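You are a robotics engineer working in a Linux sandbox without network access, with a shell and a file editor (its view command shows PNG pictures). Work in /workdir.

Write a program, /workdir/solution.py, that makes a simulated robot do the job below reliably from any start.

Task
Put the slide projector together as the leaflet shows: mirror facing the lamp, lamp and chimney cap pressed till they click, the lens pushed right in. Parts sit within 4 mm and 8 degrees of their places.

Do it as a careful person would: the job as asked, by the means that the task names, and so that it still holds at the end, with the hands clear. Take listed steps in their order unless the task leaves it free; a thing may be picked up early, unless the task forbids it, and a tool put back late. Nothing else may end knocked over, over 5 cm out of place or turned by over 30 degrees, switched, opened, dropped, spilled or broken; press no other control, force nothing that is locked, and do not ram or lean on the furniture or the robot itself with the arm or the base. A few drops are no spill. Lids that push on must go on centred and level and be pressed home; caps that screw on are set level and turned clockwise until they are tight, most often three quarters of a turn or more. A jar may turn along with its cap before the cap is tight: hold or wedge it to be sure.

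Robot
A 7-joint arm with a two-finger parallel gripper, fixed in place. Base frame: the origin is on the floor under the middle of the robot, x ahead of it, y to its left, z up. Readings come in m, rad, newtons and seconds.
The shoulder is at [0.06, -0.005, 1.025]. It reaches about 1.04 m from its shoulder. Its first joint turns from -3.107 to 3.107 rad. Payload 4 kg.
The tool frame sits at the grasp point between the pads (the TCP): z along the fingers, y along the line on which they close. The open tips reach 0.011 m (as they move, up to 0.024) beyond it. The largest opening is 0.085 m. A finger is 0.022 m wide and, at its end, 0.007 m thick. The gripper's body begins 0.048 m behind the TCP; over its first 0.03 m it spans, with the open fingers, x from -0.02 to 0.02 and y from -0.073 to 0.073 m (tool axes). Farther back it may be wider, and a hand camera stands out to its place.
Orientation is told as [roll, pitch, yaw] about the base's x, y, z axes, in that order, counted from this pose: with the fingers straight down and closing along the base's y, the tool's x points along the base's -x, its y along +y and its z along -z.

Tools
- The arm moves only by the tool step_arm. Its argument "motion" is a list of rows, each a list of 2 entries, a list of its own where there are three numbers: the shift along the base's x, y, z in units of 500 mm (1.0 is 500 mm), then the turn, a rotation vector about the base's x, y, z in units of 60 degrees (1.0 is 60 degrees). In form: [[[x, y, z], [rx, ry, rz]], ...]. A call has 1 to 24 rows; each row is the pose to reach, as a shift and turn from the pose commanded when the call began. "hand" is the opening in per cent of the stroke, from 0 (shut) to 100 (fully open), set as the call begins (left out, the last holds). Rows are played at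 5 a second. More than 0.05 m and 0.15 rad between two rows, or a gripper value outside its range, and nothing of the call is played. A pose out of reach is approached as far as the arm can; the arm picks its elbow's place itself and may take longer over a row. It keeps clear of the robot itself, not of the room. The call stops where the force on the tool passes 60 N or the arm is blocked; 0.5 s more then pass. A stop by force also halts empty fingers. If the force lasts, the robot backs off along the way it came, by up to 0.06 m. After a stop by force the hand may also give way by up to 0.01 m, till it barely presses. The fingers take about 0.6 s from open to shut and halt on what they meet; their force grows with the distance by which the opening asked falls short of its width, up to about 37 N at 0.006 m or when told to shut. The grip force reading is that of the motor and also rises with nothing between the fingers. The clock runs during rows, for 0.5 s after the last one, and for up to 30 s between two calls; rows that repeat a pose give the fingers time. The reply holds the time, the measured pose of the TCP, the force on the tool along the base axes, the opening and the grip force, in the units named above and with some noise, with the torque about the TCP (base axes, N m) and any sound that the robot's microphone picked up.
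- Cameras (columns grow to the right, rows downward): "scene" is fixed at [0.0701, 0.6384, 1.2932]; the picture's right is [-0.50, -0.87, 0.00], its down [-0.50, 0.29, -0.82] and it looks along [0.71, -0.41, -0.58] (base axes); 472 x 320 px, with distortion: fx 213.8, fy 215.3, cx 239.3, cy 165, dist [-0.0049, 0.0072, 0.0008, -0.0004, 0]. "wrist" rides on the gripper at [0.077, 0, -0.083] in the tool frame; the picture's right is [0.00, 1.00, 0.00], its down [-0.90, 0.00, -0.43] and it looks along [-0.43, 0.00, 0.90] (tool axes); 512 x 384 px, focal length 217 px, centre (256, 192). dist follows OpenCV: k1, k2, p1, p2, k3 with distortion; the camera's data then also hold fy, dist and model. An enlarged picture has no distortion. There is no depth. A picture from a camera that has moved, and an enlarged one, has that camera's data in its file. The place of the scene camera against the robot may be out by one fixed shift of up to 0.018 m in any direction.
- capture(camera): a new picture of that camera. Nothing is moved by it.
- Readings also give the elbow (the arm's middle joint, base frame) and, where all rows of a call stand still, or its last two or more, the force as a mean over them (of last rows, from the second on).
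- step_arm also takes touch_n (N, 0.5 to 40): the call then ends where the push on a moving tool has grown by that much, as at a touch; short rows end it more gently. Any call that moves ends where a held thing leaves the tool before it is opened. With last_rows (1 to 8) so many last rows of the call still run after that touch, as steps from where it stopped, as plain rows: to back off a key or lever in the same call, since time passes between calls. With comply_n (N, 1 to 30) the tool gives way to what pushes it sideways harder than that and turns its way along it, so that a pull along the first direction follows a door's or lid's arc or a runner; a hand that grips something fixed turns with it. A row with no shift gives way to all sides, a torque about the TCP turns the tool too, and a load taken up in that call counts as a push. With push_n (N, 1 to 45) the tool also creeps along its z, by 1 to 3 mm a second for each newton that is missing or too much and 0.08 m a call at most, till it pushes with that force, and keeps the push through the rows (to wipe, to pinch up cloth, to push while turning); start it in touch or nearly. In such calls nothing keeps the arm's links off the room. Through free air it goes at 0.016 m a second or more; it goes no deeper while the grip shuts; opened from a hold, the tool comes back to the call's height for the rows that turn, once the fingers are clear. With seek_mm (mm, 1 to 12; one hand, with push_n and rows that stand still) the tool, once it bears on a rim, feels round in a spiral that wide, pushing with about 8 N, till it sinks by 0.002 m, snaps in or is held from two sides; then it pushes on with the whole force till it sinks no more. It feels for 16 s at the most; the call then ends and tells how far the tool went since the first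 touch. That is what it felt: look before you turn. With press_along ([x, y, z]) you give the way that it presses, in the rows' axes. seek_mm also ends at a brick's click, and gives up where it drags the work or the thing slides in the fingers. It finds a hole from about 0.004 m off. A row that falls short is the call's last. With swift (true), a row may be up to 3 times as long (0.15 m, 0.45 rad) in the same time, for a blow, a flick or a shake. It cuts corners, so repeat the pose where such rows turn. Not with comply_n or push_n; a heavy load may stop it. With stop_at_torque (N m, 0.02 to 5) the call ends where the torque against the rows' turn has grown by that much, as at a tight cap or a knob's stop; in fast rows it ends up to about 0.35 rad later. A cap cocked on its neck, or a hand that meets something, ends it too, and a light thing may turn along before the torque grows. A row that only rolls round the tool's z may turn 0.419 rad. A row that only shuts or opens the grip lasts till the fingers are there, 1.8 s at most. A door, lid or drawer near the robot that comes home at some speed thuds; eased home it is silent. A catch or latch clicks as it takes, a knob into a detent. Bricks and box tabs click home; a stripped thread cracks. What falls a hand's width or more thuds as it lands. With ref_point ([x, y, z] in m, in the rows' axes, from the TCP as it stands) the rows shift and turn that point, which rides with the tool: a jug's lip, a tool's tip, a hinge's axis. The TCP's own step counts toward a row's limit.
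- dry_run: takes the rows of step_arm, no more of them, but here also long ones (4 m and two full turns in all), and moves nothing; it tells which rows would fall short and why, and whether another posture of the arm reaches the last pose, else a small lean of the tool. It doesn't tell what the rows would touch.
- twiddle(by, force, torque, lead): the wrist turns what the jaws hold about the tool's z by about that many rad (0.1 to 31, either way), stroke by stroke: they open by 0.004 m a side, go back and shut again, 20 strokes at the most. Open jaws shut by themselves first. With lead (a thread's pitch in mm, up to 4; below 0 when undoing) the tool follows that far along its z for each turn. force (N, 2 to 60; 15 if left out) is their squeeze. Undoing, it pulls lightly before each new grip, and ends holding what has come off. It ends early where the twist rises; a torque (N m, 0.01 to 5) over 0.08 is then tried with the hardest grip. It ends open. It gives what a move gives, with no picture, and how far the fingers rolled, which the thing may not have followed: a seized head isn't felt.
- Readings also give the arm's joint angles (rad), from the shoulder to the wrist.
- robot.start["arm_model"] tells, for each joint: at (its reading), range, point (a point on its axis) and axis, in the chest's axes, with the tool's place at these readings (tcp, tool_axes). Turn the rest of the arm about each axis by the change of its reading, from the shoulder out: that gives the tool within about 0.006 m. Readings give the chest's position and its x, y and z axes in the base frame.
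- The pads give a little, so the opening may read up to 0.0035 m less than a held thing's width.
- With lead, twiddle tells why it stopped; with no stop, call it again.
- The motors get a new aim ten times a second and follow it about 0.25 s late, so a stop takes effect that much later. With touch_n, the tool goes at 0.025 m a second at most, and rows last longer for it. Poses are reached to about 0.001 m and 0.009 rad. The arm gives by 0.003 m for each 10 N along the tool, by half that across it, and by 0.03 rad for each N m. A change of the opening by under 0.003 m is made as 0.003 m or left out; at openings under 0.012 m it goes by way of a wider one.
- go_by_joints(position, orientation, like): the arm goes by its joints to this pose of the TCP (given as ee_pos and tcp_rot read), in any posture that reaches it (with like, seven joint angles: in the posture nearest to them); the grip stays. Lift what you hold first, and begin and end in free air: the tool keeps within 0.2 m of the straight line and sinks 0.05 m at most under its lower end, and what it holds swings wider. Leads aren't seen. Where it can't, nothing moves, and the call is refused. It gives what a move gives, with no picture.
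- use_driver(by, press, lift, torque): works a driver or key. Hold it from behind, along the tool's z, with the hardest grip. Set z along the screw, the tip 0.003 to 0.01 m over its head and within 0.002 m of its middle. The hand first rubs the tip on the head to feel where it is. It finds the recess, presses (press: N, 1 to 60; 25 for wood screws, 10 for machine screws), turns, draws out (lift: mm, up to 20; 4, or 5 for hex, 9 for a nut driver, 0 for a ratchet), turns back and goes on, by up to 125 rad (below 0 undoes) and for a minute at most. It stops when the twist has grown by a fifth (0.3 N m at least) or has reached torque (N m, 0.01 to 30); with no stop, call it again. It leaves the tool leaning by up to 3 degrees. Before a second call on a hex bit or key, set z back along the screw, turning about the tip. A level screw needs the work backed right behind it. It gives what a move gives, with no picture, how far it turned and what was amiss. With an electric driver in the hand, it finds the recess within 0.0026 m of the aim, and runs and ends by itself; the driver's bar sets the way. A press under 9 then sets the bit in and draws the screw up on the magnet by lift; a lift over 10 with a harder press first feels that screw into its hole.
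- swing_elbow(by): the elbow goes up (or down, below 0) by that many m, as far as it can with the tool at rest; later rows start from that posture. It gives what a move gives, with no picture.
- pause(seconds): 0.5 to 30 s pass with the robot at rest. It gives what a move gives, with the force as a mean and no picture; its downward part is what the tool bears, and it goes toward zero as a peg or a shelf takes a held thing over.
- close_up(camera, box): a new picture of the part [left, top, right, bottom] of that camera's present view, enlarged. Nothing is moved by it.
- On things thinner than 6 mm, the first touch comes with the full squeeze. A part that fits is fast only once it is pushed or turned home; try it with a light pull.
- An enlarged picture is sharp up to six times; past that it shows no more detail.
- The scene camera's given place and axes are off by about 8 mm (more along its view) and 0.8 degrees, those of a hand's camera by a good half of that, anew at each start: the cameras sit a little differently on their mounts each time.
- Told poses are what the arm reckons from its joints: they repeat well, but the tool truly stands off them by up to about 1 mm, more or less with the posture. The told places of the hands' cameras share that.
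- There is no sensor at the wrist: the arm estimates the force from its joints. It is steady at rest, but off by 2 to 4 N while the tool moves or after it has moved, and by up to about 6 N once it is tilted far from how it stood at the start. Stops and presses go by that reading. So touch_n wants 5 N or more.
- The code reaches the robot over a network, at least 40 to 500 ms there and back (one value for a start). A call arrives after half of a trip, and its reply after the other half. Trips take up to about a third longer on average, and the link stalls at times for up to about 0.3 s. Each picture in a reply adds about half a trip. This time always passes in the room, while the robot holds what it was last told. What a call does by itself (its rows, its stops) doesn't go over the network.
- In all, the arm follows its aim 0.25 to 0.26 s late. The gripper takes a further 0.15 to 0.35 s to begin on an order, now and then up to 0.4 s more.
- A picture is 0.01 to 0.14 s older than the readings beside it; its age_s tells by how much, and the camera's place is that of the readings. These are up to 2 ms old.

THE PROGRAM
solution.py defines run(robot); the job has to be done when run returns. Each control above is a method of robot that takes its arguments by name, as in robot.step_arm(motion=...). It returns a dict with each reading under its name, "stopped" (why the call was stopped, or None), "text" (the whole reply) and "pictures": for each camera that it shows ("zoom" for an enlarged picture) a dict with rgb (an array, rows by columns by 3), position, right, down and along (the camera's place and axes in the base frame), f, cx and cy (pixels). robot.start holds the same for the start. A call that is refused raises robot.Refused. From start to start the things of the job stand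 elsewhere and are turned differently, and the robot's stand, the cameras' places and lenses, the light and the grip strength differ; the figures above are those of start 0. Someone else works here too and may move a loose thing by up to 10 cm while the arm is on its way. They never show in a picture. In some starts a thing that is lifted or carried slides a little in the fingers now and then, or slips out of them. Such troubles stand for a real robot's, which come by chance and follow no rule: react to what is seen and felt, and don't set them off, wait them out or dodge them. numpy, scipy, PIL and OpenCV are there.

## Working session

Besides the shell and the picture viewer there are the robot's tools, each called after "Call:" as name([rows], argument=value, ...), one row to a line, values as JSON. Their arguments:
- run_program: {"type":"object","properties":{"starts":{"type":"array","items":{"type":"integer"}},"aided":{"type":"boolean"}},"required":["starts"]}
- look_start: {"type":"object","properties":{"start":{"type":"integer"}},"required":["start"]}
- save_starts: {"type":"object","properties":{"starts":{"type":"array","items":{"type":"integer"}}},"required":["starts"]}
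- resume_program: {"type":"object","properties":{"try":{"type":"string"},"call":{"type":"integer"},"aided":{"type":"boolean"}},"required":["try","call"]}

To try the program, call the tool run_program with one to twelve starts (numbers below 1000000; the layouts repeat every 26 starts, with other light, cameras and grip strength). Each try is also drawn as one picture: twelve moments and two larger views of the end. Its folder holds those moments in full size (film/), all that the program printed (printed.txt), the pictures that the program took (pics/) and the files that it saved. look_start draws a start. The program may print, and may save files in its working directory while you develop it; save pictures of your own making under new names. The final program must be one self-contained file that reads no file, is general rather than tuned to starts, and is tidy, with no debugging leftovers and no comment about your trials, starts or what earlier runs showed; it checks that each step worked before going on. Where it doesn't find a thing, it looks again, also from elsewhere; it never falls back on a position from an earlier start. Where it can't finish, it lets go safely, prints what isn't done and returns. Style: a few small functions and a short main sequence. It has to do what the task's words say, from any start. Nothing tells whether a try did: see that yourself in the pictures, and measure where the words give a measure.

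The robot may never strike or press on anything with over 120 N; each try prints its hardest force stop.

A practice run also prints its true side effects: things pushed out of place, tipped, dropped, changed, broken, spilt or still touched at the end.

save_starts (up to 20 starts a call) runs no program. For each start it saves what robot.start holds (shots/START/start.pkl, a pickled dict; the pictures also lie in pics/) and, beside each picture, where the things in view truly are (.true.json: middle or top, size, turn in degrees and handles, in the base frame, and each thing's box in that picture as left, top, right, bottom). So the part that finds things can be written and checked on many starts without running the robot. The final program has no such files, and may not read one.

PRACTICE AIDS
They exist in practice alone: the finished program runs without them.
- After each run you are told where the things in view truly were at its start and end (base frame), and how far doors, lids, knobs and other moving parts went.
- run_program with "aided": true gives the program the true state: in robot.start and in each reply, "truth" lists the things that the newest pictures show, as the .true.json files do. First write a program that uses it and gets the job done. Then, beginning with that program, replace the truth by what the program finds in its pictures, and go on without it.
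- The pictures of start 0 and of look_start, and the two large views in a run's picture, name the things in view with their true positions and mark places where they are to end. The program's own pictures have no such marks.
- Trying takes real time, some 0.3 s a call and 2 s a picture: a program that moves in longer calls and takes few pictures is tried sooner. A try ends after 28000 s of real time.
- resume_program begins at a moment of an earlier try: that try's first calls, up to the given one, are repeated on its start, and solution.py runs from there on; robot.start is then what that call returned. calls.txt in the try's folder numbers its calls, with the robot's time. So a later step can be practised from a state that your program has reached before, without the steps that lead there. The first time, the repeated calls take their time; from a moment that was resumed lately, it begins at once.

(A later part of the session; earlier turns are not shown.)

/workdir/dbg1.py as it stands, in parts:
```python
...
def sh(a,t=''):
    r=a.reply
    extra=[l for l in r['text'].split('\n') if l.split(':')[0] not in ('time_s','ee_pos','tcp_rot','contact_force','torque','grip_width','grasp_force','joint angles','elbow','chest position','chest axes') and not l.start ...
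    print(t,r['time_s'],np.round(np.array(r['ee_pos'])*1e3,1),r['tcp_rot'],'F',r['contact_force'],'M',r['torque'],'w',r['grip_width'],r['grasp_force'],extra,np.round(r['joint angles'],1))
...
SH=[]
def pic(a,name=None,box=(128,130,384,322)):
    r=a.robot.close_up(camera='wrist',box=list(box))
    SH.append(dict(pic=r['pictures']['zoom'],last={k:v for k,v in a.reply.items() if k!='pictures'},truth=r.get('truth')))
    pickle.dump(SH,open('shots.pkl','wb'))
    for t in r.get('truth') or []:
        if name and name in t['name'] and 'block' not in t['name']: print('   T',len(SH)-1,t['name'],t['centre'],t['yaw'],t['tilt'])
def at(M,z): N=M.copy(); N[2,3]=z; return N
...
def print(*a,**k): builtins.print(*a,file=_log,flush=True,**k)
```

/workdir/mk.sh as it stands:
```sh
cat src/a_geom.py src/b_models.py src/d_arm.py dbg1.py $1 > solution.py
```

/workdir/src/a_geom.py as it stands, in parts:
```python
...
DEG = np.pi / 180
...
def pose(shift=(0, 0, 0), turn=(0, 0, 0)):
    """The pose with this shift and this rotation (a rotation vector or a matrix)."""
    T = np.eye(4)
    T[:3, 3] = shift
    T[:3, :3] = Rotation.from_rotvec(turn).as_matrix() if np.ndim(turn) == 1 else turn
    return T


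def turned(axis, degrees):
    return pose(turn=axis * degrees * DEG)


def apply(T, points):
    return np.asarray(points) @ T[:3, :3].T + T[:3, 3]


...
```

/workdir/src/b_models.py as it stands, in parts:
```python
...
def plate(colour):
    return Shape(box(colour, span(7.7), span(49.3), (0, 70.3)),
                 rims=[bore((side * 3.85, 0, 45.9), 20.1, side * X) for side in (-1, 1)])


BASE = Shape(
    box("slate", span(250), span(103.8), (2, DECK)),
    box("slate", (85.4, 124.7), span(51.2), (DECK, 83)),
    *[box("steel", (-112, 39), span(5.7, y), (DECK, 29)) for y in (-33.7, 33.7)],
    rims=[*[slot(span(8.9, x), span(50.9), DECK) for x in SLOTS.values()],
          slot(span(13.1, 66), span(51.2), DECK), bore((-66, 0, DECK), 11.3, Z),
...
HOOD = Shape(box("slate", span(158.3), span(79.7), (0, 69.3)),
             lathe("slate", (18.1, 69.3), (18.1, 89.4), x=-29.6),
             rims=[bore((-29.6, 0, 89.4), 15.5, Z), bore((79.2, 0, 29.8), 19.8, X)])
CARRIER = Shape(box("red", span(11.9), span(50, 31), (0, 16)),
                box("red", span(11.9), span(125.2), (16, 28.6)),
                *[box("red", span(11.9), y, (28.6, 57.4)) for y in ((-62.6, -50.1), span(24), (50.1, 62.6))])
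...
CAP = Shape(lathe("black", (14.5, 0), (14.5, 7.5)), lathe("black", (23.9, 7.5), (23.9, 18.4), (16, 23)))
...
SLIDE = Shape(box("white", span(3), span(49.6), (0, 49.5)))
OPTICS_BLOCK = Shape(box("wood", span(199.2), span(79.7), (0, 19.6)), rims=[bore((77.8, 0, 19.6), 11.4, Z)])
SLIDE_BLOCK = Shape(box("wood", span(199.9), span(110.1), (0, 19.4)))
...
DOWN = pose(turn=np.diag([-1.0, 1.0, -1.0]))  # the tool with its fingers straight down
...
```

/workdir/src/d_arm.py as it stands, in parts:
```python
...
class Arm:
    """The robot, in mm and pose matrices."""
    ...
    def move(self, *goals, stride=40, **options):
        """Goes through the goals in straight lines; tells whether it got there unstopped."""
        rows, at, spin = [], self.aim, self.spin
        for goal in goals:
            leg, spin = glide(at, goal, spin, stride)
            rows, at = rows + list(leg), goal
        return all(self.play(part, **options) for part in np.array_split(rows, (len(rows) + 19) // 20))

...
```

```bash
cd /workdir && cat > col.py <<'E'
import pickle,json
exec(open('src/a_geom.py').read()); exec(open('src/b_models.py').read())
M={'projector base':BASE,'lamp mirror':plate('black'),'condenser lens':plate('gold'),'heat filter':plate('green'),'lamp hood':HOOD,'slide carrier':CARRIER,'mountain slide':SLIDE,'chimney cap':CAP,'optics block':OPTICS_BLOCK,'slide block':SLIDE_BLOCK}
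out={}; tabs=[]
import matplotlib
E
python -c "import matplotlib" ; python - <<'E'
import pickle,numpy as np,cv2
ims=[]
for s in range(40):
    d=pickle.load(open(f'/workdir/shots/{s}/start.pkl','rb')); p=d['pictures']['wrist']
    if s<6: print(d['chest position'],d['ee_pos'],p['f'],p['rgb'].shape,[k for k in p])
    im=p['rgb'].astype(float)+1; u=np.log(im[...,0]/im[...,1]); v=np.log(im[...,2]/im[...,1])
    m=(v<-0.25)&(abs(u-0.07)<0.15)&(im[...,1]>60)
    print(s,round(m.mean(),2),np.median(im[m],0),np.median(u[m]).round(2),np.median(v[m]).round(2),d['chest position'][2],round(p['f']),end=' | ' if s%2==0 else '\n')
    ims.append(cv2.resize(p['rgb'][::-1,::-1,::-1],(192,144),interpolation=cv2.INTER_AREA))
cv2.imwrite('/workdir/m1.png',np.vstack([np.hstack(ims[i:i+8]) for i in range(0,40,8)]))
E
```

```text
[0.0, 0.0, 1.0247] [0.4415, -0.1291, 1.0607] 216.7 (384, 512, 3) ['position', 'right', 'down', 'along', 'f', 'cx', 'cy', 'age_s', 'rgb']
0 0.33 [200. 186. 129.] 0.08 -0.36 1.0247 217 | [0.0, 0.0, 1.0248] [0.3673, 0.2764, 1.0385] 216.7 (384, 512, 3) ['position', 'right', 'down', 'along', 'f', 'cx', 'cy', 'age_s', 'rgb']
1 0.26 [178. 170. 123.] 0.05 -0.32 1.0248 217
[-0.0001, 0.0001, 1.0249] [0.4535, 0.1989, 1.0035] 216.7 (384, 512, 3) ['position', 'right', 'down', 'along', 'f', 'cx', 'cy', 'age_s', 'rgb']
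2 0.3 [195. 174. 123.] 0.11 -0.35 1.0249 217 | [-0.0, 0.0001, 1.0247] [0.53, -0.1201, 0.9961] 216.7 (384, 512, 3) ['position', 'right', 'down', 'along', 'f', 'cx', 'cy', 'age_s', 'rgb']
3 0.47 [160. 142.  97.] 0.12 -0.38 1.0247 217
[-0.0, 0.0002, 1.0247] [0.4593, -0.0045, 1.0683] 216.7 (384, 512, 3) ['position', 'right', 'down', 'along', 'f', 'cx', 'cy', 'age_s', 'rgb']
4 0.41 [178. 159. 111.] 0.11 -0.36 1.0247 217 | [0.0, -0.0, 1.0249] [0.3234, -0.3276, 0.9907] 216.7 (384, 512, 3) ['position', 'right', 'down', 'along', 'f', 'cx', 'cy', 'age_s', 'rgb']
5 0.32 [186. 168. 118.] 0.1 -0.35 1.0249 217
6 0.39 [186. 162. 109.] 0.14 -0.4 1.0247 217 | 7 0.2 [189. 173. 129.] 0.09 -0.29 1.0247 217
8 0.37 [172. 153. 105.] 0.12 -0.36 1.0245 217 | 9 0.36 [194. 172. 119.] 0.12 -0.36 1.0247 217
10 0.36 [204. 185. 131.] 0.1 -0.34 1.0249 217 | 11 0.28 [201. 181. 129.] 0.1 -0.33 1.0248 217
12 0.39 [181. 164. 117.] 0.1 -0.33 1.0247 217 | 13 0.36 [163. 147. 104.] 0.1 -0.34 1.0247 217
14 0.24 [203. 185. 133.] 0.09 -0.32 1.0249 217 | 15 0.45 [192. 173. 122.] 0.1 -0.34 1.0247 217
16 0.38 [203. 180. 125.] 0.12 -0.35 1.0248 217 | 17 0.36 [188. 170. 122.] 0.1 -0.33 1.0248 217
18 0.26 [207. 191. 136.] 0.08 -0.34 1.025 217 | 19 0.23 [172. 161. 117.] 0.06 -0.32 1.0249 217
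20 0.25 [208. 185. 131.] 0.12 -0.34 1.025 217 | 21 0.42 [179. 159. 110.] 0.12 -0.36 1.0247 217
22 0.2 [200. 182. 130.] 0.09 -0.33 1.0249 217 | 23 0.29 [206. 178. 122.] 0.15 -0.37 1.0246 217
24 0.5 [209. 191. 134.] 0.09 -0.35 1.0247 217 | 25 0.17 [222. 201. 146.] 0.1 -0.32 1.0248 217
26 0.34 [192. 169. 116.] 0.13 -0.36 1.0249 217 | 27 0.37 [196. 178. 127.] 0.1 -0.33 1.0248 217
28 0.15 [182. 172. 128.] 0.05 -0.29 1.0246 217 | 29 0.32 [151. 139.  97.] 0.09 -0.35 1.0248 217
30 0.4 [181. 154. 105.] 0.17 -0.38 1.0248 217 | 31 0.53 [150. 136.  93.] 0.1 -0.38 1.0246 217
32 0.4 [178. 147.  98.] 0.19 -0.41 1.0248 217 | 33 0.38 [194. 175. 122.] 0.1 -0.35 1.0248 217
34 0.26 [195. 178. 128.] 0.09 -0.32 1.0249 217 | 35 0.35 [241. 218. 156.] 0.1 -0.33 1.025 217
36 0.53 [179. 161. 110.] 0.1 -0.38 1.0247 217 | 37 0.31 [179. 162. 111.] 0.1 -0.37 1.0248 217
38 0.23 [191. 176. 127.] 0.08 -0.32 1.0247 217 | 39 0.42 [180. 163. 114.] 0.1 -0.35 1.0248 217Traceback (most recent call last):
  File "<string>", line 1, in <module>
    import matplotlib
ModuleNotFoundError: No module named 'matplotlib'
```

View /workdir/m1.png

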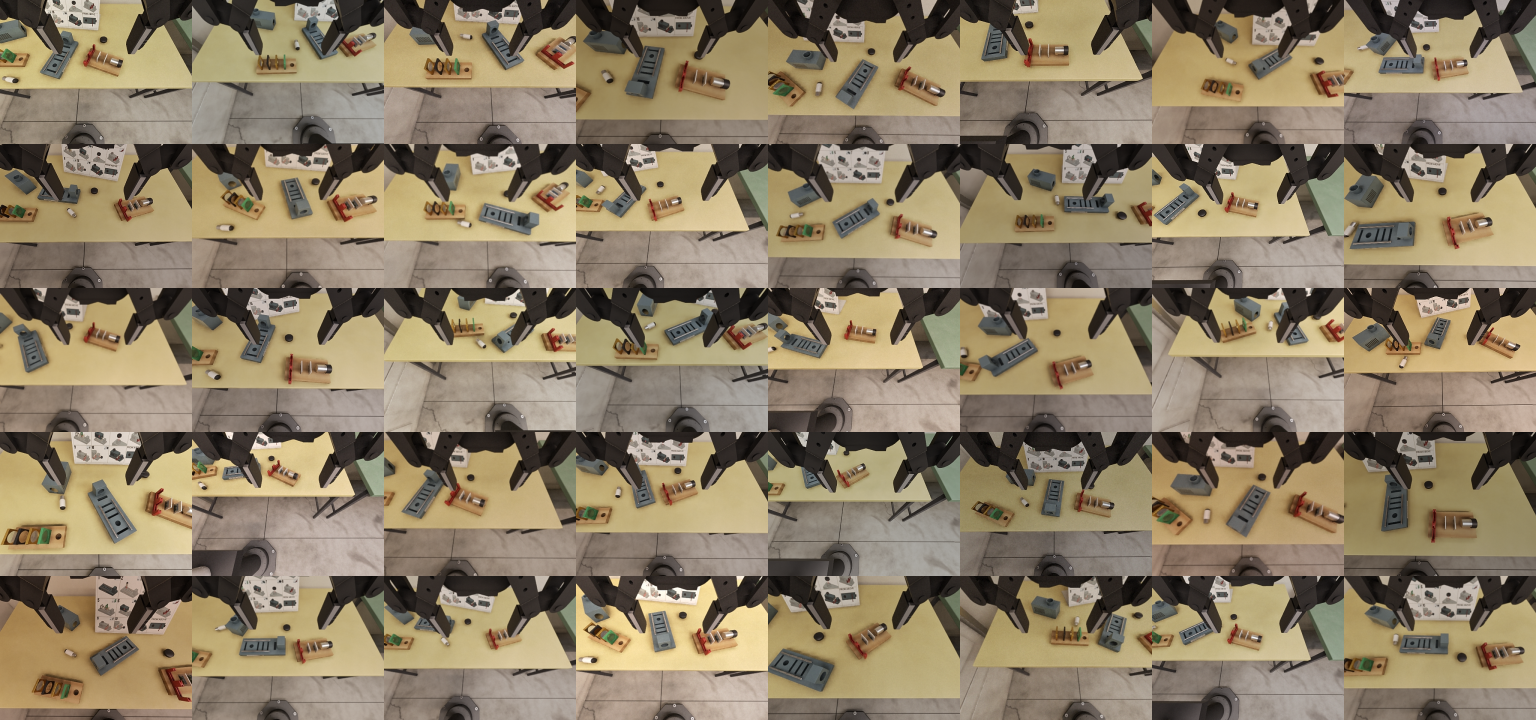

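```bash
cd /workdir && cat > e3.py <<'E'
CAMERA=pose((76.8,0,-82.6),np.array([[0,1,0],[-0.9024,0,-0.4307],[-0.4307,0,0.9024]]).T)
def full(a):
    r=a.robot.capture(camera='wrist')
    SH.append(dict(pic=r['pictures']['wrist'],last={k:v for k,v in a.reply.items() if k!='pictures'},truth=r.get('truth')))
def run(robot):
    a=Arm(robot)
    a.move(at(a.pose,1080))
    for x,y in ((470,-260),(490,0),(470,260)):
        T=pose((x,y,1130))@turned(Z,y/14)@turned(Y,-30)@turned(Z,180)@DOWN@pose((-77,0,0))
        T=pose((x,y,1250))@turned(Z,y/14)@turned(Y,-30)@turned(Z,180)@DOWN@pose(-CAMERA[:3,3])
        a.move(T,hand=100); sh(a); full(a)
    pic(a,box=(128,192,384,384))
    t=[t for s in SH for t in s['truth'] if t['name']=='projector base'][0]
    c=np.array(t['centre'])*1000; az=np.degrees(np.arctan2(c[1],c[0]-60))
    for d in (-80,0,80):
        T=pose((min(c[0],700),c[1],900))@turned(Z,az)@turned(Y,-10)@turned(Z,180+d)@DOWN
        a.move(T); sh(a); pic(a,box=(64,32,448,320))
E
sh mk.sh e3.py
```

```text
(no output)
```

Call:
run_program(starts=[2,4,14,18,23,31,32,35], aided=true)

```text
start 2: the program ran to its end; ended at 21 s after 15 calls; force stops 0; side effects: none; picture: runs/017_start2/film.png
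truly, at the start (base frame, m): projector base middle [0.68, 0.089, 0.782], turned 26.0 degrees; lamp mirror middle [0.54, 0.372, 0.779], turned -90.0 degrees; condenser lens middle [0.54, 0.41, 0.779], turned -90.0 degrees; heat filter middle [0.54, 0.296, 0.779], turned -90.0 degrees; condenser lens middle [0.54, 0.334, 0.779], turned -90.0 degrees; lamp hood middle [0.749, 0.468, 0.785], turned 93.0 degrees; slide carrier middle [0.599, -0.152, 0.773], turned -54.0 degrees; mountain slide middle [0.635, -0.182, 0.769], turned -54.0 degrees; mountain slide middle [0.658, -0.213, 0.769], turned -54.0 degrees; projection lens middle [0.692, -0.259, 0.781], turned -54.0 degrees; projector lamp middle [0.759, 0.279, 0.753], turned 167.0 degrees; chimney cap middle [0.895, -0.138, 0.751], turned 85.0 degrees; optics block middle [0.54, 0.338, 0.75], turned -90.0 degrees
truly, at the end (base frame, m): projector base middle [0.68, 0.089, 0.782], turned 26.0 degrees; lamp mirror middle [0.54, 0.372, 0.779], turned -90.0 degrees; condenser lens middle [0.54, 0.41, 0.779], turned -90.0 degrees; heat filter middle [0.54, 0.296, 0.779], turned -90.0 degrees; condenser lens middle [0.54, 0.334, 0.779], turned -90.0 degrees; lamp hood middle [0.749, 0.468, 0.785], turned 93.0 degrees; slide carrier middle [0.599, -0.152, 0.773], turned -54.0 degrees; mountain slide middle [0.635, -0.182, 0.769], turned -54.0 degrees; mountain slide middle [0.658, -0.213, 0.769], turned -54.0 degrees; projection lens middle [0.692, -0.259, 0.781], turned -54.0 degrees; projector lamp middle [0.759, 0.279, 0.753], turned 167.0 degrees; chimney cap middle [0.895, -0.138, 0.751], turned 85.0 degrees; optics block middle [0.54, 0.338, 0.75], turned -90.0 degrees; projector leaflet middle [0.999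, 0.149, 0.873], turned -95.0 degrees; slide block middle [0.653, -0.206, 0.754], turned -54.0 degrees

start 4: the program ran to its end; ended at 27 s after 15 calls; force stops 0; side effects: none; picture: runs/017_start4/film.png
truly, at the start (base frame, m): projector base middle [0.529, 0.025, 0.782], turned 150.0 degrees; lamp mirror middle [0.513, 0.425, 0.779], turned -124.0 degrees; condenser lens middle [0.534, 0.457, 0.779], turned -124.0 degrees; heat filter middle [0.47, 0.362, 0.779], turned -124.0 degrees; condenser lens middle [0.492, 0.394, 0.779], turned -124.0 degrees; lamp hood middle [0.646, 0.315, 0.785], turned 86.0 degrees; slide carrier middle [0.536, -0.204, 0.773], turned -119.0 degrees; mountain slide middle [0.523, -0.25, 0.769], turned -119.0 degrees; mountain slide middle [0.505, -0.283, 0.769], turned -119.0 degrees; projection lens middle [0.477, -0.333, 0.781], turned -119.0 degrees; projector lamp middle [0.488, 0.226, 0.752], turned 112.0 degrees; chimney cap middle [0.726, -0.047, 0.751], turned 163.0 degrees; slide block middle [0.509, -0.275, 0.754], turned -119.0 degrees
truly, at the end (base frame, m): projector base middle [0.529, 0.025, 0.782], turned 150.0 degrees; lamp mirror middle [0.513, 0.425, 0.779], turned -124.0 degrees; condenser lens middle [0.534, 0.457, 0.779], turned -124.0 degrees; heat filter middle [0.47, 0.362, 0.779], turned -124.0 degrees; condenser lens middle [0.492, 0.394, 0.779], turned -124.0 degrees; lamp hood middle [0.646, 0.315, 0.785], turned 86.0 degrees; slide carrier middle [0.536, -0.204, 0.773], turned -119.0 degrees; mountain slide middle [0.523, -0.25, 0.769], turned -119.0 degrees; mountain slide middle [0.505, -0.283, 0.769], turned -119.0 degrees; projection lens middle [0.477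, -0.333, 0.781], turned -119.0 degrees; projector lamp middle [0.488, 0.226, 0.752], turned 112.0 degrees; chimney cap middle [0.726, -0.047, 0.751], turned 163.0 degrees; slide block middle [0.509, -0.275, 0.754], turned -119.0 degrees; optics block middle [0.494, 0.397, 0.75], turned -124.0 degrees; projector leaflet middle [0.919, 0.206, 0.873], turned -92.0 degrees

start 14: the program ran to its end; ended at 23 s after 15 calls; force stops 0; side effects: none; picture: runs/017_start14/film.png
truly, at the start (base frame, m): projector base middle [0.566, 0.15, 0.782], turned -33.0 degrees; lamp mirror middle [0.536, 0.445, 0.779], turned -98.0 degrees; condenser lens middle [0.541, 0.483, 0.779], turned -98.0 degrees; heat filter middle [0.526, 0.37, 0.779], turned -98.0 degrees; condenser lens middle [0.531, 0.407, 0.779], turned -98.0 degrees; lamp hood middle [0.785, 0.461, 0.785], turned -77.0 degrees; slide carrier middle [0.565, -0.186, 0.773], turned -104.0 degrees; mountain slide middle [0.564, -0.232, 0.769], turned -104.0 degrees; mountain slide middle [0.555, -0.269, 0.769], turned -104.0 degrees; projection lens middle [0.541, -0.325, 0.781], turned -104.0 degrees; projector lamp middle [0.422, 0.351, 0.753], turned -134.0 degrees; chimney cap middle [0.506, -0.017, 0.751], turned 97.0 degrees; slide block middle [0.557, -0.261, 0.754], turned -104.0 degrees
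truly, at the end (base frame, m): projector base middle [0.566, 0.15, 0.782], turned -33.0 degrees; lamp mirror middle [0.536, 0.445, 0.779], turned -98.0 degrees; condenser lens middle [0.541, 0.483, 0.779], turned -98.0 degrees; heat filter middle [0.526, 0.37, 0.779], turned -98.0 degrees; condenser lens middle [0.531, 0.407, 0.779], turned -98.0 degrees; lamp hood middle [0.785, 0.461, 0.785], turned -77.0 degrees; slide carrier middle [0.565, -0.186, 0.773], turned -104.0 degrees; mountain slide middle [0.564, -0.232, 0.769], turned -104.0 degrees; mountain slide middle [0.555, -0.269, 0.769], turned -104.0 degrees; projection lens middle [0.541, -0.325, 0.781], turned -104.0 degrees; projector lamp middle [0.422, 0.351, 0.753], turned -134.0 degrees; chimney cap middle [0.506, -0.017, 0.751], turned 97.0 degrees; optics block middle [0.531, 0.411, 0.75], turned -98.0 degrees; projector leaflet middle [0.926, -0.005, 0.873], turned -97.0 degrees; slide block middle [0.557, -0.261, 0.754], turned -104.0 degrees

start 18: the program ran to its end; ended at 29 s after 15 calls; force stops 0; side effects: none; picture: runs/017_start18/film.png
truly, at the start (base frame, m): projector base middle [0.624, 0.086, 0.782], turned 128.0 degrees; lamp mirror middle [0.661, 0.393, 0.779], turned -84.0 degrees; condenser lens middle [0.657, 0.43, 0.779], turned -84.0 degrees; heat filter middle [0.669, 0.317, 0.779], turned -84.0 degrees; condenser lens middle [0.665, 0.355, 0.779], turned -84.0 degrees; lamp hood middle [0.953, 0.366, 0.785], turned -22.0 degrees; slide carrier middle [0.569, -0.112, 0.773], turned -93.0 degrees; mountain slide middle [0.578, -0.158, 0.769], turned -93.0 degrees; mountain slide middle [0.576, -0.196, 0.769], turned -93.0 degrees;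 projection lens middle [0.573, -0.253, 0.781], turned -93.0 degrees; projector lamp middle [0.564, 0.275, 0.753], turned -48.0 degrees; chimney cap middle [0.799, 0.053, 0.751], turned 170.0 degrees; optics block middle [0.665, 0.359, 0.75], turned -84.0 degrees
truly, at the end (base frame, m): projector base middle [0.624, 0.086, 0.782], turned 128.0 degrees; lamp mirror middle [0.661, 0.393, 0.779], turned -84.0 degrees; condenser lens middle [0.657, 0.43, 0.779], turned -84.0 degrees; heat filter middle [0.669, 0.317, 0.779], turned -84.0 degrees; condenser lens middle [0.665, 0.355, 0.779], turned -84.0 degrees; lamp hood middle [0.953, 0.366, 0.785], turned -22.0 degrees; slide carrier middle [0.569, -0.112, 0.773], turned -93.0 degrees; mountain slide middle [0.578, -0.158, 0.769], turned -93.0 degrees; mountain slide middle [0.576, -0.196, 0.769], turned -93.0 degrees; projection lens middle [0.573, -0.253, 0.781], turned -93.0 degrees; projector lamp middle [0.564, 0.275, 0.753], turned -48.0 degrees; chimney cap middle [0.799, 0.053, 0.751], turned 170.0 degrees; optics block middle [0.665, 0.359, 0.75], turned -84.0 degrees; slide block middle [0.576, -0.187, 0.754], turned -93.0 degrees; projector leaflet middle [1.018, 0.023, 0.873], turned -96.0 degrees

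start 23: the program ran to its end; ended at 30 s after 15 calls; force stops 0; side effects: none; picture: runs/017_start23/film.png
truly, at the start (base frame, m): projector base middle [0.793, 0.04, 0.782], turned 161.0 degrees; lamp mirror middle [0.665, 0.285, 0.779], turned -90.0 degrees; condenser lens middle [0.666, 0.323, 0.779], turned -90.0 degrees; heat filter middle [0.665, 0.209, 0.779], turned -90.0 degrees; condenser lens middle [0.665, 0.247, 0.779], turned -90.0 degrees; lamp hood middle [0.736, 0.449, 0.785], turned 140.0 degrees; slide carrier middle [0.727, -0.267, 0.773], turned -125.0 degrees; mountain slide middle [0.71, -0.31, 0.769], turned -125.0 degrees; mountain slide middle [0.688, -0.341, 0.769], turned -125.0 degrees; projection lens middle [0.655, -0.388, 0.781], turned -125.0 degrees; projector lamp middle [0.569, 0.238, 0.752], turned -91.0 degrees; chimney cap middle [0.749, -0.171, 0.751], turned 13.0 degrees
truly, at the end (base frame, m): projector base middle [0.793, 0.04, 0.782], turned 161.0 degrees; lamp mirror middle [0.665, 0.285, 0.779], turned -90.0 degrees; condenser lens middle [0.666, 0.323, 0.779], turned -90.0 degrees; heat filter middle [0.665, 0.209, 0.779], turned -90.0 degrees; condenser lens middle [0.665, 0.247, 0.779], turned -90.0 degrees; lamp hood middle [0.736, 0.449, 0.785], turned 140.0 degrees; slide carrier middle [0.727, -0.267, 0.773], turned -125.0 degrees; mountain slide middle [0.71, -0.31, 0.769], turned -125.0 degrees; projector lamp middle [0.569, 0.238, 0.752], turned -91.0 degrees; chimney cap middle [0.749, -0.171, 0.751], turned 13.0 degrees; optics block middle [0.665, 0.251, 0.75], turned -90.0 degrees; slide block middle [0.693, -0.334, 0.754], turned -125.0 degrees; projector leaflet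 middle [1.105, 0.002, 0.873], turned -72.0 degrees

start 31: the program ran to its end; ended at 24 s after 15 calls; force stops 0; side effects: none; picture: runs/017_start31/film.png
truly, at the start (base frame, m): projector base middle [0.591, -0.012, 0.782], turned 10.0 degrees; lamp mirror middle [0.431, 0.354, 0.779], turned -87.0 degrees; condenser lens middle [0.429, 0.392, 0.779], turned -87.0 degrees; heat filter middle [0.436, 0.278, 0.779], turned -87.0 degrees; condenser lens middle [0.433, 0.316, 0.779], turned -87.0 degrees; lamp hood middle [0.651, 0.403, 0.785], turned -1.0 degrees; slide carrier middle [0.48, -0.203, 0.773], turned -90.0 degrees; mountain slide middle [0.491, -0.249, 0.769], turned -90.0 degrees; mountain slide middle [0.491, -0.287, 0.769], turned -90.0 degrees; projection lens middle [0.49, -0.344, 0.781], turned -90.0 degrees; projector lamp middle [0.551, 0.27, 0.753], turned 65.0 degrees; chimney cap middle [0.706, -0.163, 0.751], turned -97.0 degrees; slide block middle [0.491, -0.278, 0.754], turned -90.0 degrees
truly, at the end (base frame, m): projector base middle [0.591, -0.012, 0.782], turned 10.0 degrees; lamp mirror middle [0.431, 0.354, 0.779], turned -87.0 degrees; condenser lens middle [0.429, 0.392, 0.779], turned -87.0 degrees; heat filter middle [0.436, 0.278, 0.779], turned -87.0 degrees; condenser lens middle [0.433, 0.316, 0.779], turned -87.0 degrees; lamp hood middle [0.651, 0.403, 0.785], turned -1.0 degrees; slide carrier middle [0.48, -0.203, 0.773], turned -90.0 degrees; mountain slide middle [0.491, -0.249, 0.769], turned -90.0 degrees; mountain slide middle [0.491, -0.287, 0.769], turned -90.0 degrees; projection lens middle [0.49, -0.344, 0.781], turned -90.0 degrees; projector lamp middle [0.551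, 0.27, 0.753], turned 65.0 degrees; chimney cap middle [0.706, -0.163, 0.751], turned -97.0 degrees; slide block middle [0.491, -0.278, 0.754], turned -90.0 degrees; projector leaflet middle [0.925, 0.017, 0.873], turned -84.0 degrees; optics block middle [0.433, 0.32, 0.75], turned -87.0 degrees

start 32: the program ran to its end; ended at 24 s after 15 calls; force stops 0; side effects: none; picture: runs/017_start32/film.png
truly, at the start (base frame, m): projector base middle [0.613, 0.039, 0.782], turned 123.0 degrees; lamp mirror middle [0.452, 0.335, 0.779], turned -100.0 degrees; condenser lens middle [0.458, 0.372, 0.779], turned -100.0 degrees; heat filter middle [0.439, 0.26, 0.779], turned -100.0 degrees; condenser lens middle [0.445, 0.297, 0.779], turned -100.0 degrees; lamp hood middle [0.85, 0.333, 0.785], turned -126.0 degrees; slide carrier middle [0.468, -0.208, 0.773], turned -85.0 degrees; mountain slide middle [0.483, -0.252, 0.769], turned -85.0 degrees; mountain slide middle [0.487, -0.29, 0.769], turned -85.0 degrees; projection lens middle [0.492, -0.347, 0.781], turned -85.0 degrees; projector lamp middle [0.617, 0.276, 0.753], turned 153.0 degrees; chimney cap middle [0.619, -0.253, 0.751], turned 138.0 degrees; optics block middle [0.446, 0.301, 0.75], turned -100.0 degrees
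truly, at the end (base frame, m): projector base middle [0.613, 0.039, 0.782], turned 123.0 degrees; lamp mirror middle [0.452, 0.335, 0.779], turned -100.0 degrees; condenser lens middle [0.458, 0.372, 0.779], turned -100.0 degrees; heat filter middle [0.439, 0.26, 0.779], turned -100.0 degrees; condenser lens middle [0.445, 0.297, 0.779], turned -100.0 degrees; lamp hood middle [0.85, 0.333, 0.785], turned -126.0 degrees; slide carrier middle [0.468, -0.208, 0.773], turned -85.0 degrees; mountain slide middle [0.483, -0.252, 0.769], turned -85.0 degrees; mountain slide middle [0.487, -0.29, 0.769], turned -85.0 degrees; projection lens middle [0.492, -0.347, 0.781], turned -85.0 degrees; chimney cap middle [0.619, -0.253, 0.751], turned 138.0 degrees; projector leaflet middle [0.85, -0.069, 0.873], turned -92.0 degrees; optics block middle [0.446, 0.301, 0.75], turned -100.0 degrees; slide block middle [0.486, -0.282, 0.754], turned -85.0 degrees

start 35: the program crashed; ended at 14 s after 7 calls; force stops 0; side effects: none; picture: runs/017_start35/film.png
truly, at the start (base frame, m): projector base middle [0.685, 0.089, 0.782], turned -166.0 degrees; lamp mirror middle [0.639, 0.383, 0.779], turned -113.0 degrees; condenser lens middle [0.654, 0.418, 0.779], turned -113.0 degrees; heat filter middle [0.609, 0.313, 0.779], turned -113.0 degrees; condenser lens middle [0.624, 0.348, 0.779], turned -113.0 degrees; lamp hood middle [0.828, 0.483, 0.785], turned -149.0 degrees; slide carrier middle [0.593, -0.118, 0.773], turned -78.0 degrees; mountain slide middle [0.613, -0.16, 0.769], turned -78.0 degrees; mountain slide middle [0.621, -0.197, 0.769], turned -78.0 degrees; projection lens middle [0.633, -0.254, 0.781], turned -78.0 degrees; projector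 lamp middle [0.51, 0.41, 0.752], turned 175.0 degrees; chimney cap middle [0.793, -0.038, 0.751], turned 103.0 degrees; slide block middle [0.619, -0.189, 0.754], turned -78.0 degrees
truly, at the end (base frame, m): projector base middle [0.685, 0.089, 0.782], turned -166.0 degrees; lamp mirror middle [0.639, 0.383, 0.779], turned -113.0 degrees; condenser lens middle [0.654, 0.418, 0.779], turned -113.0 degrees; heat filter middle [0.609, 0.313, 0.779], turned -113.0 degrees; condenser lens middle [0.624, 0.348, 0.779], turned -113.0 degrees; lamp hood middle [0.828, 0.483, 0.785], turned -149.0 degrees; slide carrier middle [0.593, -0.118, 0.773], turned -78.0 degrees; mountain slide middle [0.613, -0.16, 0.769], turned -78.0 degrees; mountain slide middle [0.621, -0.197, 0.769], turned -78.0 degrees; projection lens middle [0.633, -0.254, 0.781], turned -78.0 degrees; projector lamp middle [0.51, 0.41, 0.752], turned 175.0 degrees; chimney cap middle [0.793, -0.038, 0.751], turned 103.0 degrees
Traceback (most recent call last):
  File "solution.py", line 334, in run
    a.move(T,hand=100); sh(a); full(a)
    ~~~~~~^^^^^^^^^^^^
  File "solution.py", line 298, in move
    return all(self.play(part, **options) for part in np.array_split(rows, (len(rows) + 19) // 20))
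  File "solution.py", line 298, in <genexpr>
    return all(self.play(part, **options) for part in np.array_split(rows, (len(rows) + 19) // 20))
               ~~~~~~~~~^^^^^^^^^^^^^^^^^
  File "solution.py", line 289, in play
    raise Trouble("a pose was out of reach")
<run_path>.Trouble: a pose was out of reach
```

```bash
cd /workdir && for s in 35 23 4; do echo $s; cut -c1-60,150-260 runs/017_start$s/log.txt; python -c "
import pickle; d=pickle.load(open('shots/$s/start.pkl','rb')); print(d['ee_pos'],d['joint angles'])"; done; python - <<'E'
import pickle,cv2,numpy as np
ims=[]
for s in (18,23):
    S=pickle.load(open(f'/workdir/runs/017_start{s}/shots.pkl','rb'))
    ims.append(np.hstack([S[i]['pic']['rgb'][...,::-1] for i in (2,1,0)]))
cv2.imwrite('/workdir/m1.png',np.vstack(ims))
E
```

```text
35
 8.3 [ 446.4 -252.3 1140.4] [-0.004, 0.525, 2.817] F [-0.9, 
 12.0 [ 4.6440e+02 -9.0000e-01  1.1405e+03] [0.002, 0.522, -2  1.   0.2]
[0.4799, 0.025, 1.0269] [-0.668, 0.518, -1.143, 1.553, 0.476, 1.379, 2.625]
23
 9.0 [ 445.9 -251.6 1140.1] [-0.003, 0.523, 2.814] F [0.5, 2
 12.0 [4.6480e+02 8.0000e-01 1.1405e+03] [0.0, 0.523, -3.142 0.7]
 16.2 [ 446.2  251.3 1140. ] [0.002, 0.522, -2.817] F [1.1, 
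 21.2 [699.5  39.  899.6] [-0.167, 0.035, 1.796] F [-0.5, 0.
 25.5 [699.8  39.9 900. ] [0.0, 0.173, -3.087] F [0.5, 0.9, 
 29.0 [700.1  40.1 900.2] [0.17, 0.026, -1.689] F [1.4, 3.6,
[0.4586, 0.0376, 1.0891] [-0.756, 0.649, -1.578, 1.454, 0.653, 1.669, 2.391]
4
 8.7 [ 446.6 -251.9 1140.1] [-0.003, 0.526, 2.815] F [-0.1, 
 11.4 [ 4.646e+02 -5.000e-01  1.140e+03] [0.002, 0.52, -3.13 1.  -0.2]
 14.7 [ 446.6  251.1 1140.1] [0.0, 0.52, -2.819] F [-0.3, 0.
 20.1 [528.8  25.1 899.8] [-0.168, 0.031, 1.798] F [0.6, -0.
 23.3 [528.7  25.9 900.1] [0.0, 0.176, -3.084] F [-0.1, 1.1,
 26.5 [529.3  25.  900.2] [0.173, 0.03, -1.686] F [0.0, 1.1,
[0.4593, -0.0045, 1.0683] [2.224, -0.806, 1.342, 1.566, 0.791, 1.74, 2.334]
```

View /workdir/m1.png

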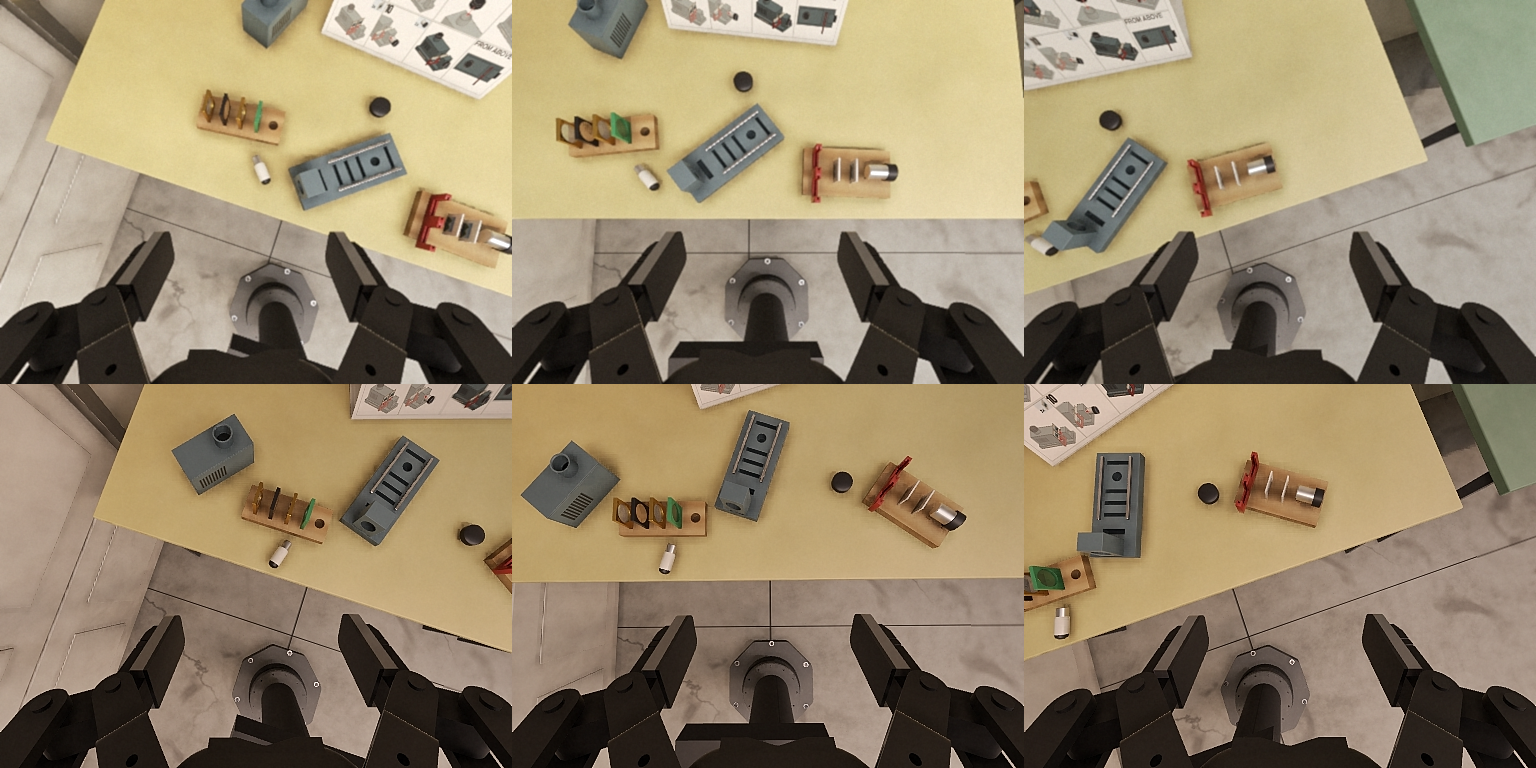

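```bash
cd /workdir && for s in 35 4 2 14; do echo $s; sed 's/.*\] \[/[/' runs/017_start$s/log.txt | tr '\n' ' '; echo; done; python - <<'E'
import pickle,numpy as np
for s in range(26):
    d=pickle.load(open(f'shots/{s}/start.pkl','rb')); print(s,np.round(d['ee_pos'],2),np.round(d['joint angles'],1),np.round(d['elbow'],2),np.round(d['pictures']['scene']['position'],2))
E
```

```text
35
[-1.2  0.  -0.5  1.7 -0.2  1.   0.5] [-0.8 -0.2 -0.6  1.8 -0.2  1.   0.2] 
4
[ 0.9 -0.2  1.4  1.7  0.2  1.   0.1] [ 0.8 -0.2  0.7  1.8  0.3  1.  -0.2] [ 1.  -0.   0.3  1.7  0.2  1.  -0.5] [ 0.5  0.5  0.7  1.9 -0.4  0.8 -1. ] [ 0.3  0.4  0.3  1.8 -0.2  0.7  0.2] [-0.   0.4 -0.1  1.8  0.1  0.7  1.3] 
2
[-0.6  0.   0.1  1.7 -0.2  1.   0.5] [-0.3 -0.1 -0.2  1.8 -0.1  1.   0.1] [ 0.   0.  -0.7  1.7  0.3  1.  -0.5] [ 0.   0.8 -0.2  1.2  0.2  1.  -1.5] [-0.1  0.8 -0.6  1.2  0.5  1.  -0.3] [-0.3  0.9 -0.9  1.2  0.8  1.1  0.9] 
14
[-0.9  0.  -0.2  1.7 -0.2  1.   0.5] [-0.8 -0.2 -0.6  1.8 -0.2  1.   0.2] [-0.5  0.1 -1.3  1.7  0.4  1.  -0.6] [-0.1  0.6 -0.6  1.6  0.5  0.9 -1.8] [-0.3  0.8 -1.   1.6  0.8  1.  -0.6] [-0.4  0.9 -1.3  1.6  1.   1.2  0.6] 
0 [ 0.44 -0.13  1.06] [ 0.   0.2  0.4  1.6 -0.1  1.4 -2.7] [ 0.16 -0.01  1.43] [0.07 0.64 1.29]
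1 [0.37 0.28 1.04] [ 0.6  0.3 -0.2  1.6  0.   1.3  2.4] [0.16 0.06 1.43] [ 0.23 -0.48  1.29]
2 [0.45 0.2  1.  ] [ 0.1  0.4 -0.6  1.5  0.2  1.2  2.5] [0.23 0.   1.41] [ 0.4  -0.48  1.45]
3 [ 0.53 -0.12  1.  ] [ 0.2  0.5  0.8  1.4 -0.4  1.3 -2.6] [0.27 0.04 1.39] [0.07 0.64 1.46]
4 [ 0.46 -0.    1.07] [ 2.2 -0.8  1.3  1.6  0.8  1.7  2.3] [ 0.25 -0.23  1.32] [0.06 0.48 1.45]
5 [ 0.32 -0.33  0.99] [-0.9  0.3  0.   1.7 -0.   1.2 -2.2] [ 0.14 -0.11  1.42] [ 0.39 -0.64  1.44]
6 [0.43 0.17 1.08] [ 0.   0.3 -0.6  1.5  0.1  1.4  2.6] [ 0.17 -0.01  1.43] [ 0.06 -0.48  1.45]
7 [ 0.41 -0.2   1.08] [-0.   0.3  0.7  1.5 -0.2  1.5 -2.4] [ 0.17 -0.01  1.43] [0.24 0.64 1.45]
8 [ 0.43 -0.15  1.09] [-0.   0.2  0.5  1.5 -0.1  1.5 -2.6] [ 0.16 -0.01  1.43] [ 0.41 -0.48  1.29]
9 [0.48 0.12 1.02] [-0.3  0.5 -0.9  1.5  0.4  1.3  2.5] [ 0.23 -0.06  1.4 ] [ 0.39 -0.63  1.45]
10 [0.43 0.3  1.05] [ 0.6  0.4 -0.2  1.3  0.1  1.4  2.4] [0.21 0.09 1.41] [ 0.41 -0.63  1.3 ]
11 [ 0.42 -0.31  1.09] [-0.5  0.4  0.3  1.2 -0.1  1.5 -2.3] [ 0.2  -0.09  1.41] [0.24 0.49 1.45]
12 [ 0.45 -0.07  1.1 ] [ 0.1  0.2  0.4  1.5 -0.1  1.5 -2.9] [0.15 0.   1.44] [ 0.4  -0.48  1.29]
13 [0.39 0.24 1.08] [ 0.3  0.3 -0.4  1.5  0.1  1.4  2.4] [0.16 0.03 1.43] [ 0.24 -0.49  1.29]
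14 [ 0.35 -0.3   1.1 ] [-0.8  0.2  0.   1.4 -0.   1.5 -2.3] [ 0.13 -0.08  1.43] [0.24 0.64 1.45]
15 [ 0.48 -0.24  1.02] [-0.1  0.5  0.6  1.4 -0.3  1.4 -2.4] [ 0.26 -0.04  1.39] [0.42 0.49 1.45]
16 [ 0.44 -0.32  1.04] [-0.5  0.5  0.3  1.3 -0.1  1.4 -2.3] [ 0.22 -0.09  1.4 ] [0.07 0.48 1.45]
17 [ 0.45 -0.09  1.03] [ 0.2  0.3  0.6  1.6 -0.2  1.3 -2.8] [0.17 0.02 1.43] [0.42 0.64 1.45]
18 [0.37 0.28 1.04] [ 0.6  0.3 -0.2  1.6  0.   1.3  2.4] [0.15 0.06 1.43] [0.41 0.49 1.44]
19 [0.39 0.15 1.01] [-0.2  0.3 -0.8  1.8  0.2  1.2  2.5] [ 0.16 -0.03  1.43] [ 0.24 -0.64  1.3 ]
20 [ 0.29 -0.36  1.08] [-1.   0.3  0.   1.4 -0.   1.4 -2.1] [ 0.12 -0.1   1.43] [0.39 0.49 1.45]
21 [ 0.49 -0.12  1.08] [ 0.1  0.3  0.5  1.4 -0.2  1.5 -2.7] [0.2  0.   1.42] [0.4  0.48 1.45]
22 [0.4  0.28 1.02] [ 0.5  0.3 -0.2  1.5  0.1  1.3  2.4] [0.18 0.06 1.42] [ 0.24 -0.63  1.3 ]
23 [0.46 0.04 1.09] [-0.8  0.6 -1.6  1.5  0.7  1.7  2.4] [ 0.23 -0.18  1.36] [0.4  0.49 1.45]
24 [0.54 0.08 1.02] [-0.4  0.6 -1.   1.3  0.5  1.4  2.6] [ 0.28 -0.09  1.37] [0.07 0.5  1.45]
25 [ 0.28 -0.37  1.09] [-0.8  0.3  0.3  1.4 -0.1  1.5 -2. ] [ 0.14 -0.09  1.43] [ 0.4  -0.64  1.44]
```

```bash
cd /workdir && cat > data.py <<'E'
import pickle,numpy as np
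STARTS=(2,4,14,18,23,31,32,35)
def load(s): return pickle.load(open(f'/workdir/runs/017_start{s}/shots.pkl','rb'))
def truths(S):
    T={}
    for sh in S:
        for t in sh['truth'] or []:
            l=T.setdefault(t['name'],[])
            if not any(np.allclose(t['centre'],q['centre'],atol=0.004) for q in l): l.append(t)
    return T
E
cat > col.py <<'E'
exec(open('src/a_geom.py').read()); exec(open('src/b_models.py').read())
from data import *
M={'projector base':BASE,'lamp mirror':plate('black'),'condenser lens':plate('gold'),'heat filter':plate('green'),'lamp hood':HOOD,'slide carrier':CARRIER,'mountain slide':SLIDE,'chimney cap':CAP,'optics block':OPTICS_BLOCK,'slide block':SLIDE_BLOCK}
pts={'projector base':[(x,y,23) for x in range(-110,70,20) for y in (-45,45)],'lamp mirror':[(0,y,70) for y in (-15,0,15)],'lamp hood':[(x,y,69) for x in (10,40,65) for y in (-25,0,25)],
'slide carrier':[(0,y,57) for y in (-56,0,56)],'chimney cap':[(x,y,22) for x in(-10,0,10) for y in (-10,0,10)],'optics block':[(x,y,20) for x in(-90,-53,-15,23,60) for y in (-33,33)],'slide block':[(x,y,20) for x in(-50,-10,23,60,85) for y in (-45,45)],'mountain slide':[(0,y,49) for y in (-15,0,15)]}
pts['condenser lens']=pts['heat filter']=pts['lamp mirror']+[(x,y,55) for x in(-2,2) for y in(-22,22)]
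pts['projector lamp']=[(0,0,20)]; pts['projector leaflet']=[(-100,-90,12),(100,-90,12),(0,-90,12)]; pts['projection lens']=[(-15,y,33) for y in(-8,0,8)]
out={}
for s in STARTS:
    S=load(s); T=truths(S)
    im=S[1]['pic']['rgb'].astype(float)+8; u=np.log(im[...,0]/im[...,1]); v=np.log(im[...,2]/im[...,1])
    m=(v<-0.25)&(im[...,1]>60); tab=np.median(im[m],0); print(s,tab)
    for sh in S[:3]:
        p=sh['pic']; im=(p['rgb']+8.)/tab; F=np.dstack([np.log(im[...,0]/im[...,1]),np.log(im[...,2]/im[...,1]),np.log(im[...,1])])
        def get(P):
            d=P/1e3-p['position']; uv=np.stack([d@p['right'],d@p['down']],-1)/(d@p['along'])[:,None]*p['f']+[256,192]
            uv=uv[(uv[:,0]>0)&(uv[:,0]<511)&(uv[:,1]>0)&(uv[:,1]<230)].astype(int); return F[uv[:,1],uv[:,0]]
        out.setdefault('table',[]).append(F[::9,::9][(F[::9,::9,1]<0.12)&(abs(F[::9,::9,0])<0.08)])
        for n,l in T.items():
            for t in l:
                Tp=pose([t['centre'][0]*1e3,t['centre'][1]*1e3,t['foot_top_z'][0]*1e3 if 'r lamp' not in n else 740],(0,0,t['yaw']*DEG))
                out.setdefault(n,[]).append(get(apply(Tp,pts[n])))
np.set_printoptions(precision=2,suppress=True)
for n,l in out.items():
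    l=np.vstack(l); print(f'{n:18s}',len(l),*[np.percentile(l[:,k],[10,30,50,70,90]) for k in range(3)])
E
python col.py
```

```text
2 [191. 172. 125.]
4 [172. 154. 109.]
14 [199. 181. 131.]
18 [222. 207. 151.]
23 [191. 164. 114.]
31 [163. 147. 102.]
32 [178. 148. 100.]Traceback (most recent call last):
  File "/workdir/col.py", line 10, in <module>
    S=load(s); T=truths(S)
  File "/workdir/data.py", line 3, in load
    def load(s): return pickle.load(open(f'/workdir/runs/017_start{s}/shots.pkl','rb'))
                                    ~~~~^^^^^^^^^^^^^^^^^^^^^^^^^^^^^^^^^^^^^^^^^^^^^^
FileNotFoundError: [Errno 2] No such file or directory: '/workdir/runs/017_start35/shots.pkl'
```

```bash
cd /workdir && sed -i 's/,32,35)/,32)/' data.py && python col.py | tail -14
```

```text
table              20853 [-0.02 -0.01  0.    0.01  0.04] [-0.06 -0.02  0.    0.03  0.08] [-0.17 -0.05  0.01  0.05  0.11]
projector base     350 [-0.16 -0.15 -0.13 -0.09 -0.02] [0.21 0.29 0.33 0.35 0.37] [-0.65 -0.56 -0.51 -0.44 -0.28]
lamp mirror        38 [0.06 0.1  0.15 0.19 0.32] [-0.29 -0.12  0.03  0.17  0.25] [-1.81 -1.46 -1.37 -1.24 -0.63]
condenser lens     179 [0.06 0.15 0.2  0.27 0.37] [-0.66 -0.48 -0.37 -0.2   0.01] [-1.13 -0.76 -0.59 -0.43 -0.21]
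heat filter        92 [-0.57 -0.51 -0.42 -0.23  0.01] [-0.19 -0.15 -0.09 -0.07 -0.  ] [-0.6  -0.45 -0.32 -0.25 -0.18]
lamp hood          108 [-0.17 -0.16 -0.16 -0.15 -0.14] [0.32 0.33 0.33 0.34 0.36] [-0.63 -0.57 -0.54 -0.51 -0.48]
slide carrier      43 [0.08 0.37 0.64 0.73 1.37] [-0.01  0.03  0.13  0.2   0.28] [-2.   -0.93 -0.79 -0.68 -0.13]
mountain slide     94 [-0.01  0.03  0.11  0.16  0.21] [-0.08  0.02  0.08  0.2   0.26] [-0.84 -0.58 -0.42 -0.23  0.05]
projection lens    42 [-0.09 -0.05 -0.02 -0.    0.03] [0.15 0.21 0.26 0.31 0.34] [-0.25 -0.17 -0.08  0.14  0.37]
projector lamp     14 [-0.06 -0.05 -0.05 -0.04 -0.04] [0.25 0.26 0.27 0.29 0.31] [0.08 0.09 0.12 0.14 0.28]
chimney cap        178 [-0.01  0.01  0.03  0.04  0.08] [0.04 0.23 0.27 0.29 0.31] [-1.43 -1.35 -1.28 -1.17 -0.77]
slide block        153 [0.07 0.1  0.12 0.15 0.19] [-0.08 -0.04 -0.02  0.    0.04] [-0.35 -0.26 -0.19 -0.12 -0.06]
optics block       131 [0.07 0.11 0.15 0.2  0.25] [-0.16 -0.11 -0.07 -0.05 -0.01] [-0.85 -0.66 -0.34 -0.21 -0.14]
projector leaflet  59 [-0.05 -0.05 -0.04 -0.03 -0.01] [0.24 0.26 0.26 0.27 0.29] [-0.1   0.04  0.07  0.12  0.18]
```

```bash
cd /workdir && cat > col2.py <<'E'
import cv2,numpy as np
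from data import *
COL={"table":((-.05,.05),(-.25,.08),(-.5,.5)),"slate":((-.24,-.08),(.12,.45),(-1.4,-.25)),"black":((-.05,.2),(-.05,.45),(-4,-1.05)),"gold":((.05,.6),(-1.5,-.25),(-1.4,.5)),"green":((-1.5,-.24),(-.5,.1),(-1.5,.3)),"red":((.45,3),(-.4,.5),(-2.5,0)),"white":((-.08,.08),(.16,.4),(-.45,1)),"wood":((.1,.35),(-.2,.15),(-1,.2))}
show={"table":(0,90,90),"slate":(255,120,0),"black":(140,0,140),"gold":(0,255,255),"green":(0,255,0),"red":(0,0,255),"white":(255,255,255),"wood":(0,110,230)}
def cls(rgb,tab):
    im=(cv2.GaussianBlur(rgb.astype(np.float32),(0,0),0.6)+8)/tab; F=np.dstack([np.log(im[...,0]/im[...,1]),np.log(im[...,2]/im[...,1]),np.log(im[...,1])])
    o=0
    for k,r in COL.items():
        r=np.array(r); e=(F-np.clip(F,r[:,0],r[:,1]))/(.03,.05,.15); o=o+np.exp(-(e**2).sum(2))[...,None]*show[k]
    return np.clip(o,0,255).astype(np.uint8)
ims=[]
for s,i in ((18,1),(23,1),(32,1),(31,2),(4,5),(2,0)):
    S=load(s); im=S[1]['pic']['rgb'].astype(float)+8; v=np.log(im[...,2]/im[...,1]); tab=np.median(im[(v<-0.25)&(im[...,1]>60)],0)
    ims.append(cls(S[i]['pic']['rgb'],tab)[:300])
S=pickle.load(open('runs/010_start13/shots.pkl','rb')); im=S[12]['pic']['rgb'].astype(float)+8; v=np.log(im[...,2]/im[...,1]); tab=np.median(im[(v<-0.25)&(im[...,1]>60)],0)
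S=pickle.load(open('runs/013_start13/shots.pkl','rb'))+pickle.load(open('runs/016_start13/shots.pkl','rb'))
for i in (1,9,31): ims.append(cls(S[i]['pic']['rgb'],tab)[:300])
cv2.imwrite('m1.png',np.vstack([np.hstack(ims[i:i+3]) for i in (0,3,6)]))
E
python col2.py
```

```text
(no output)
```

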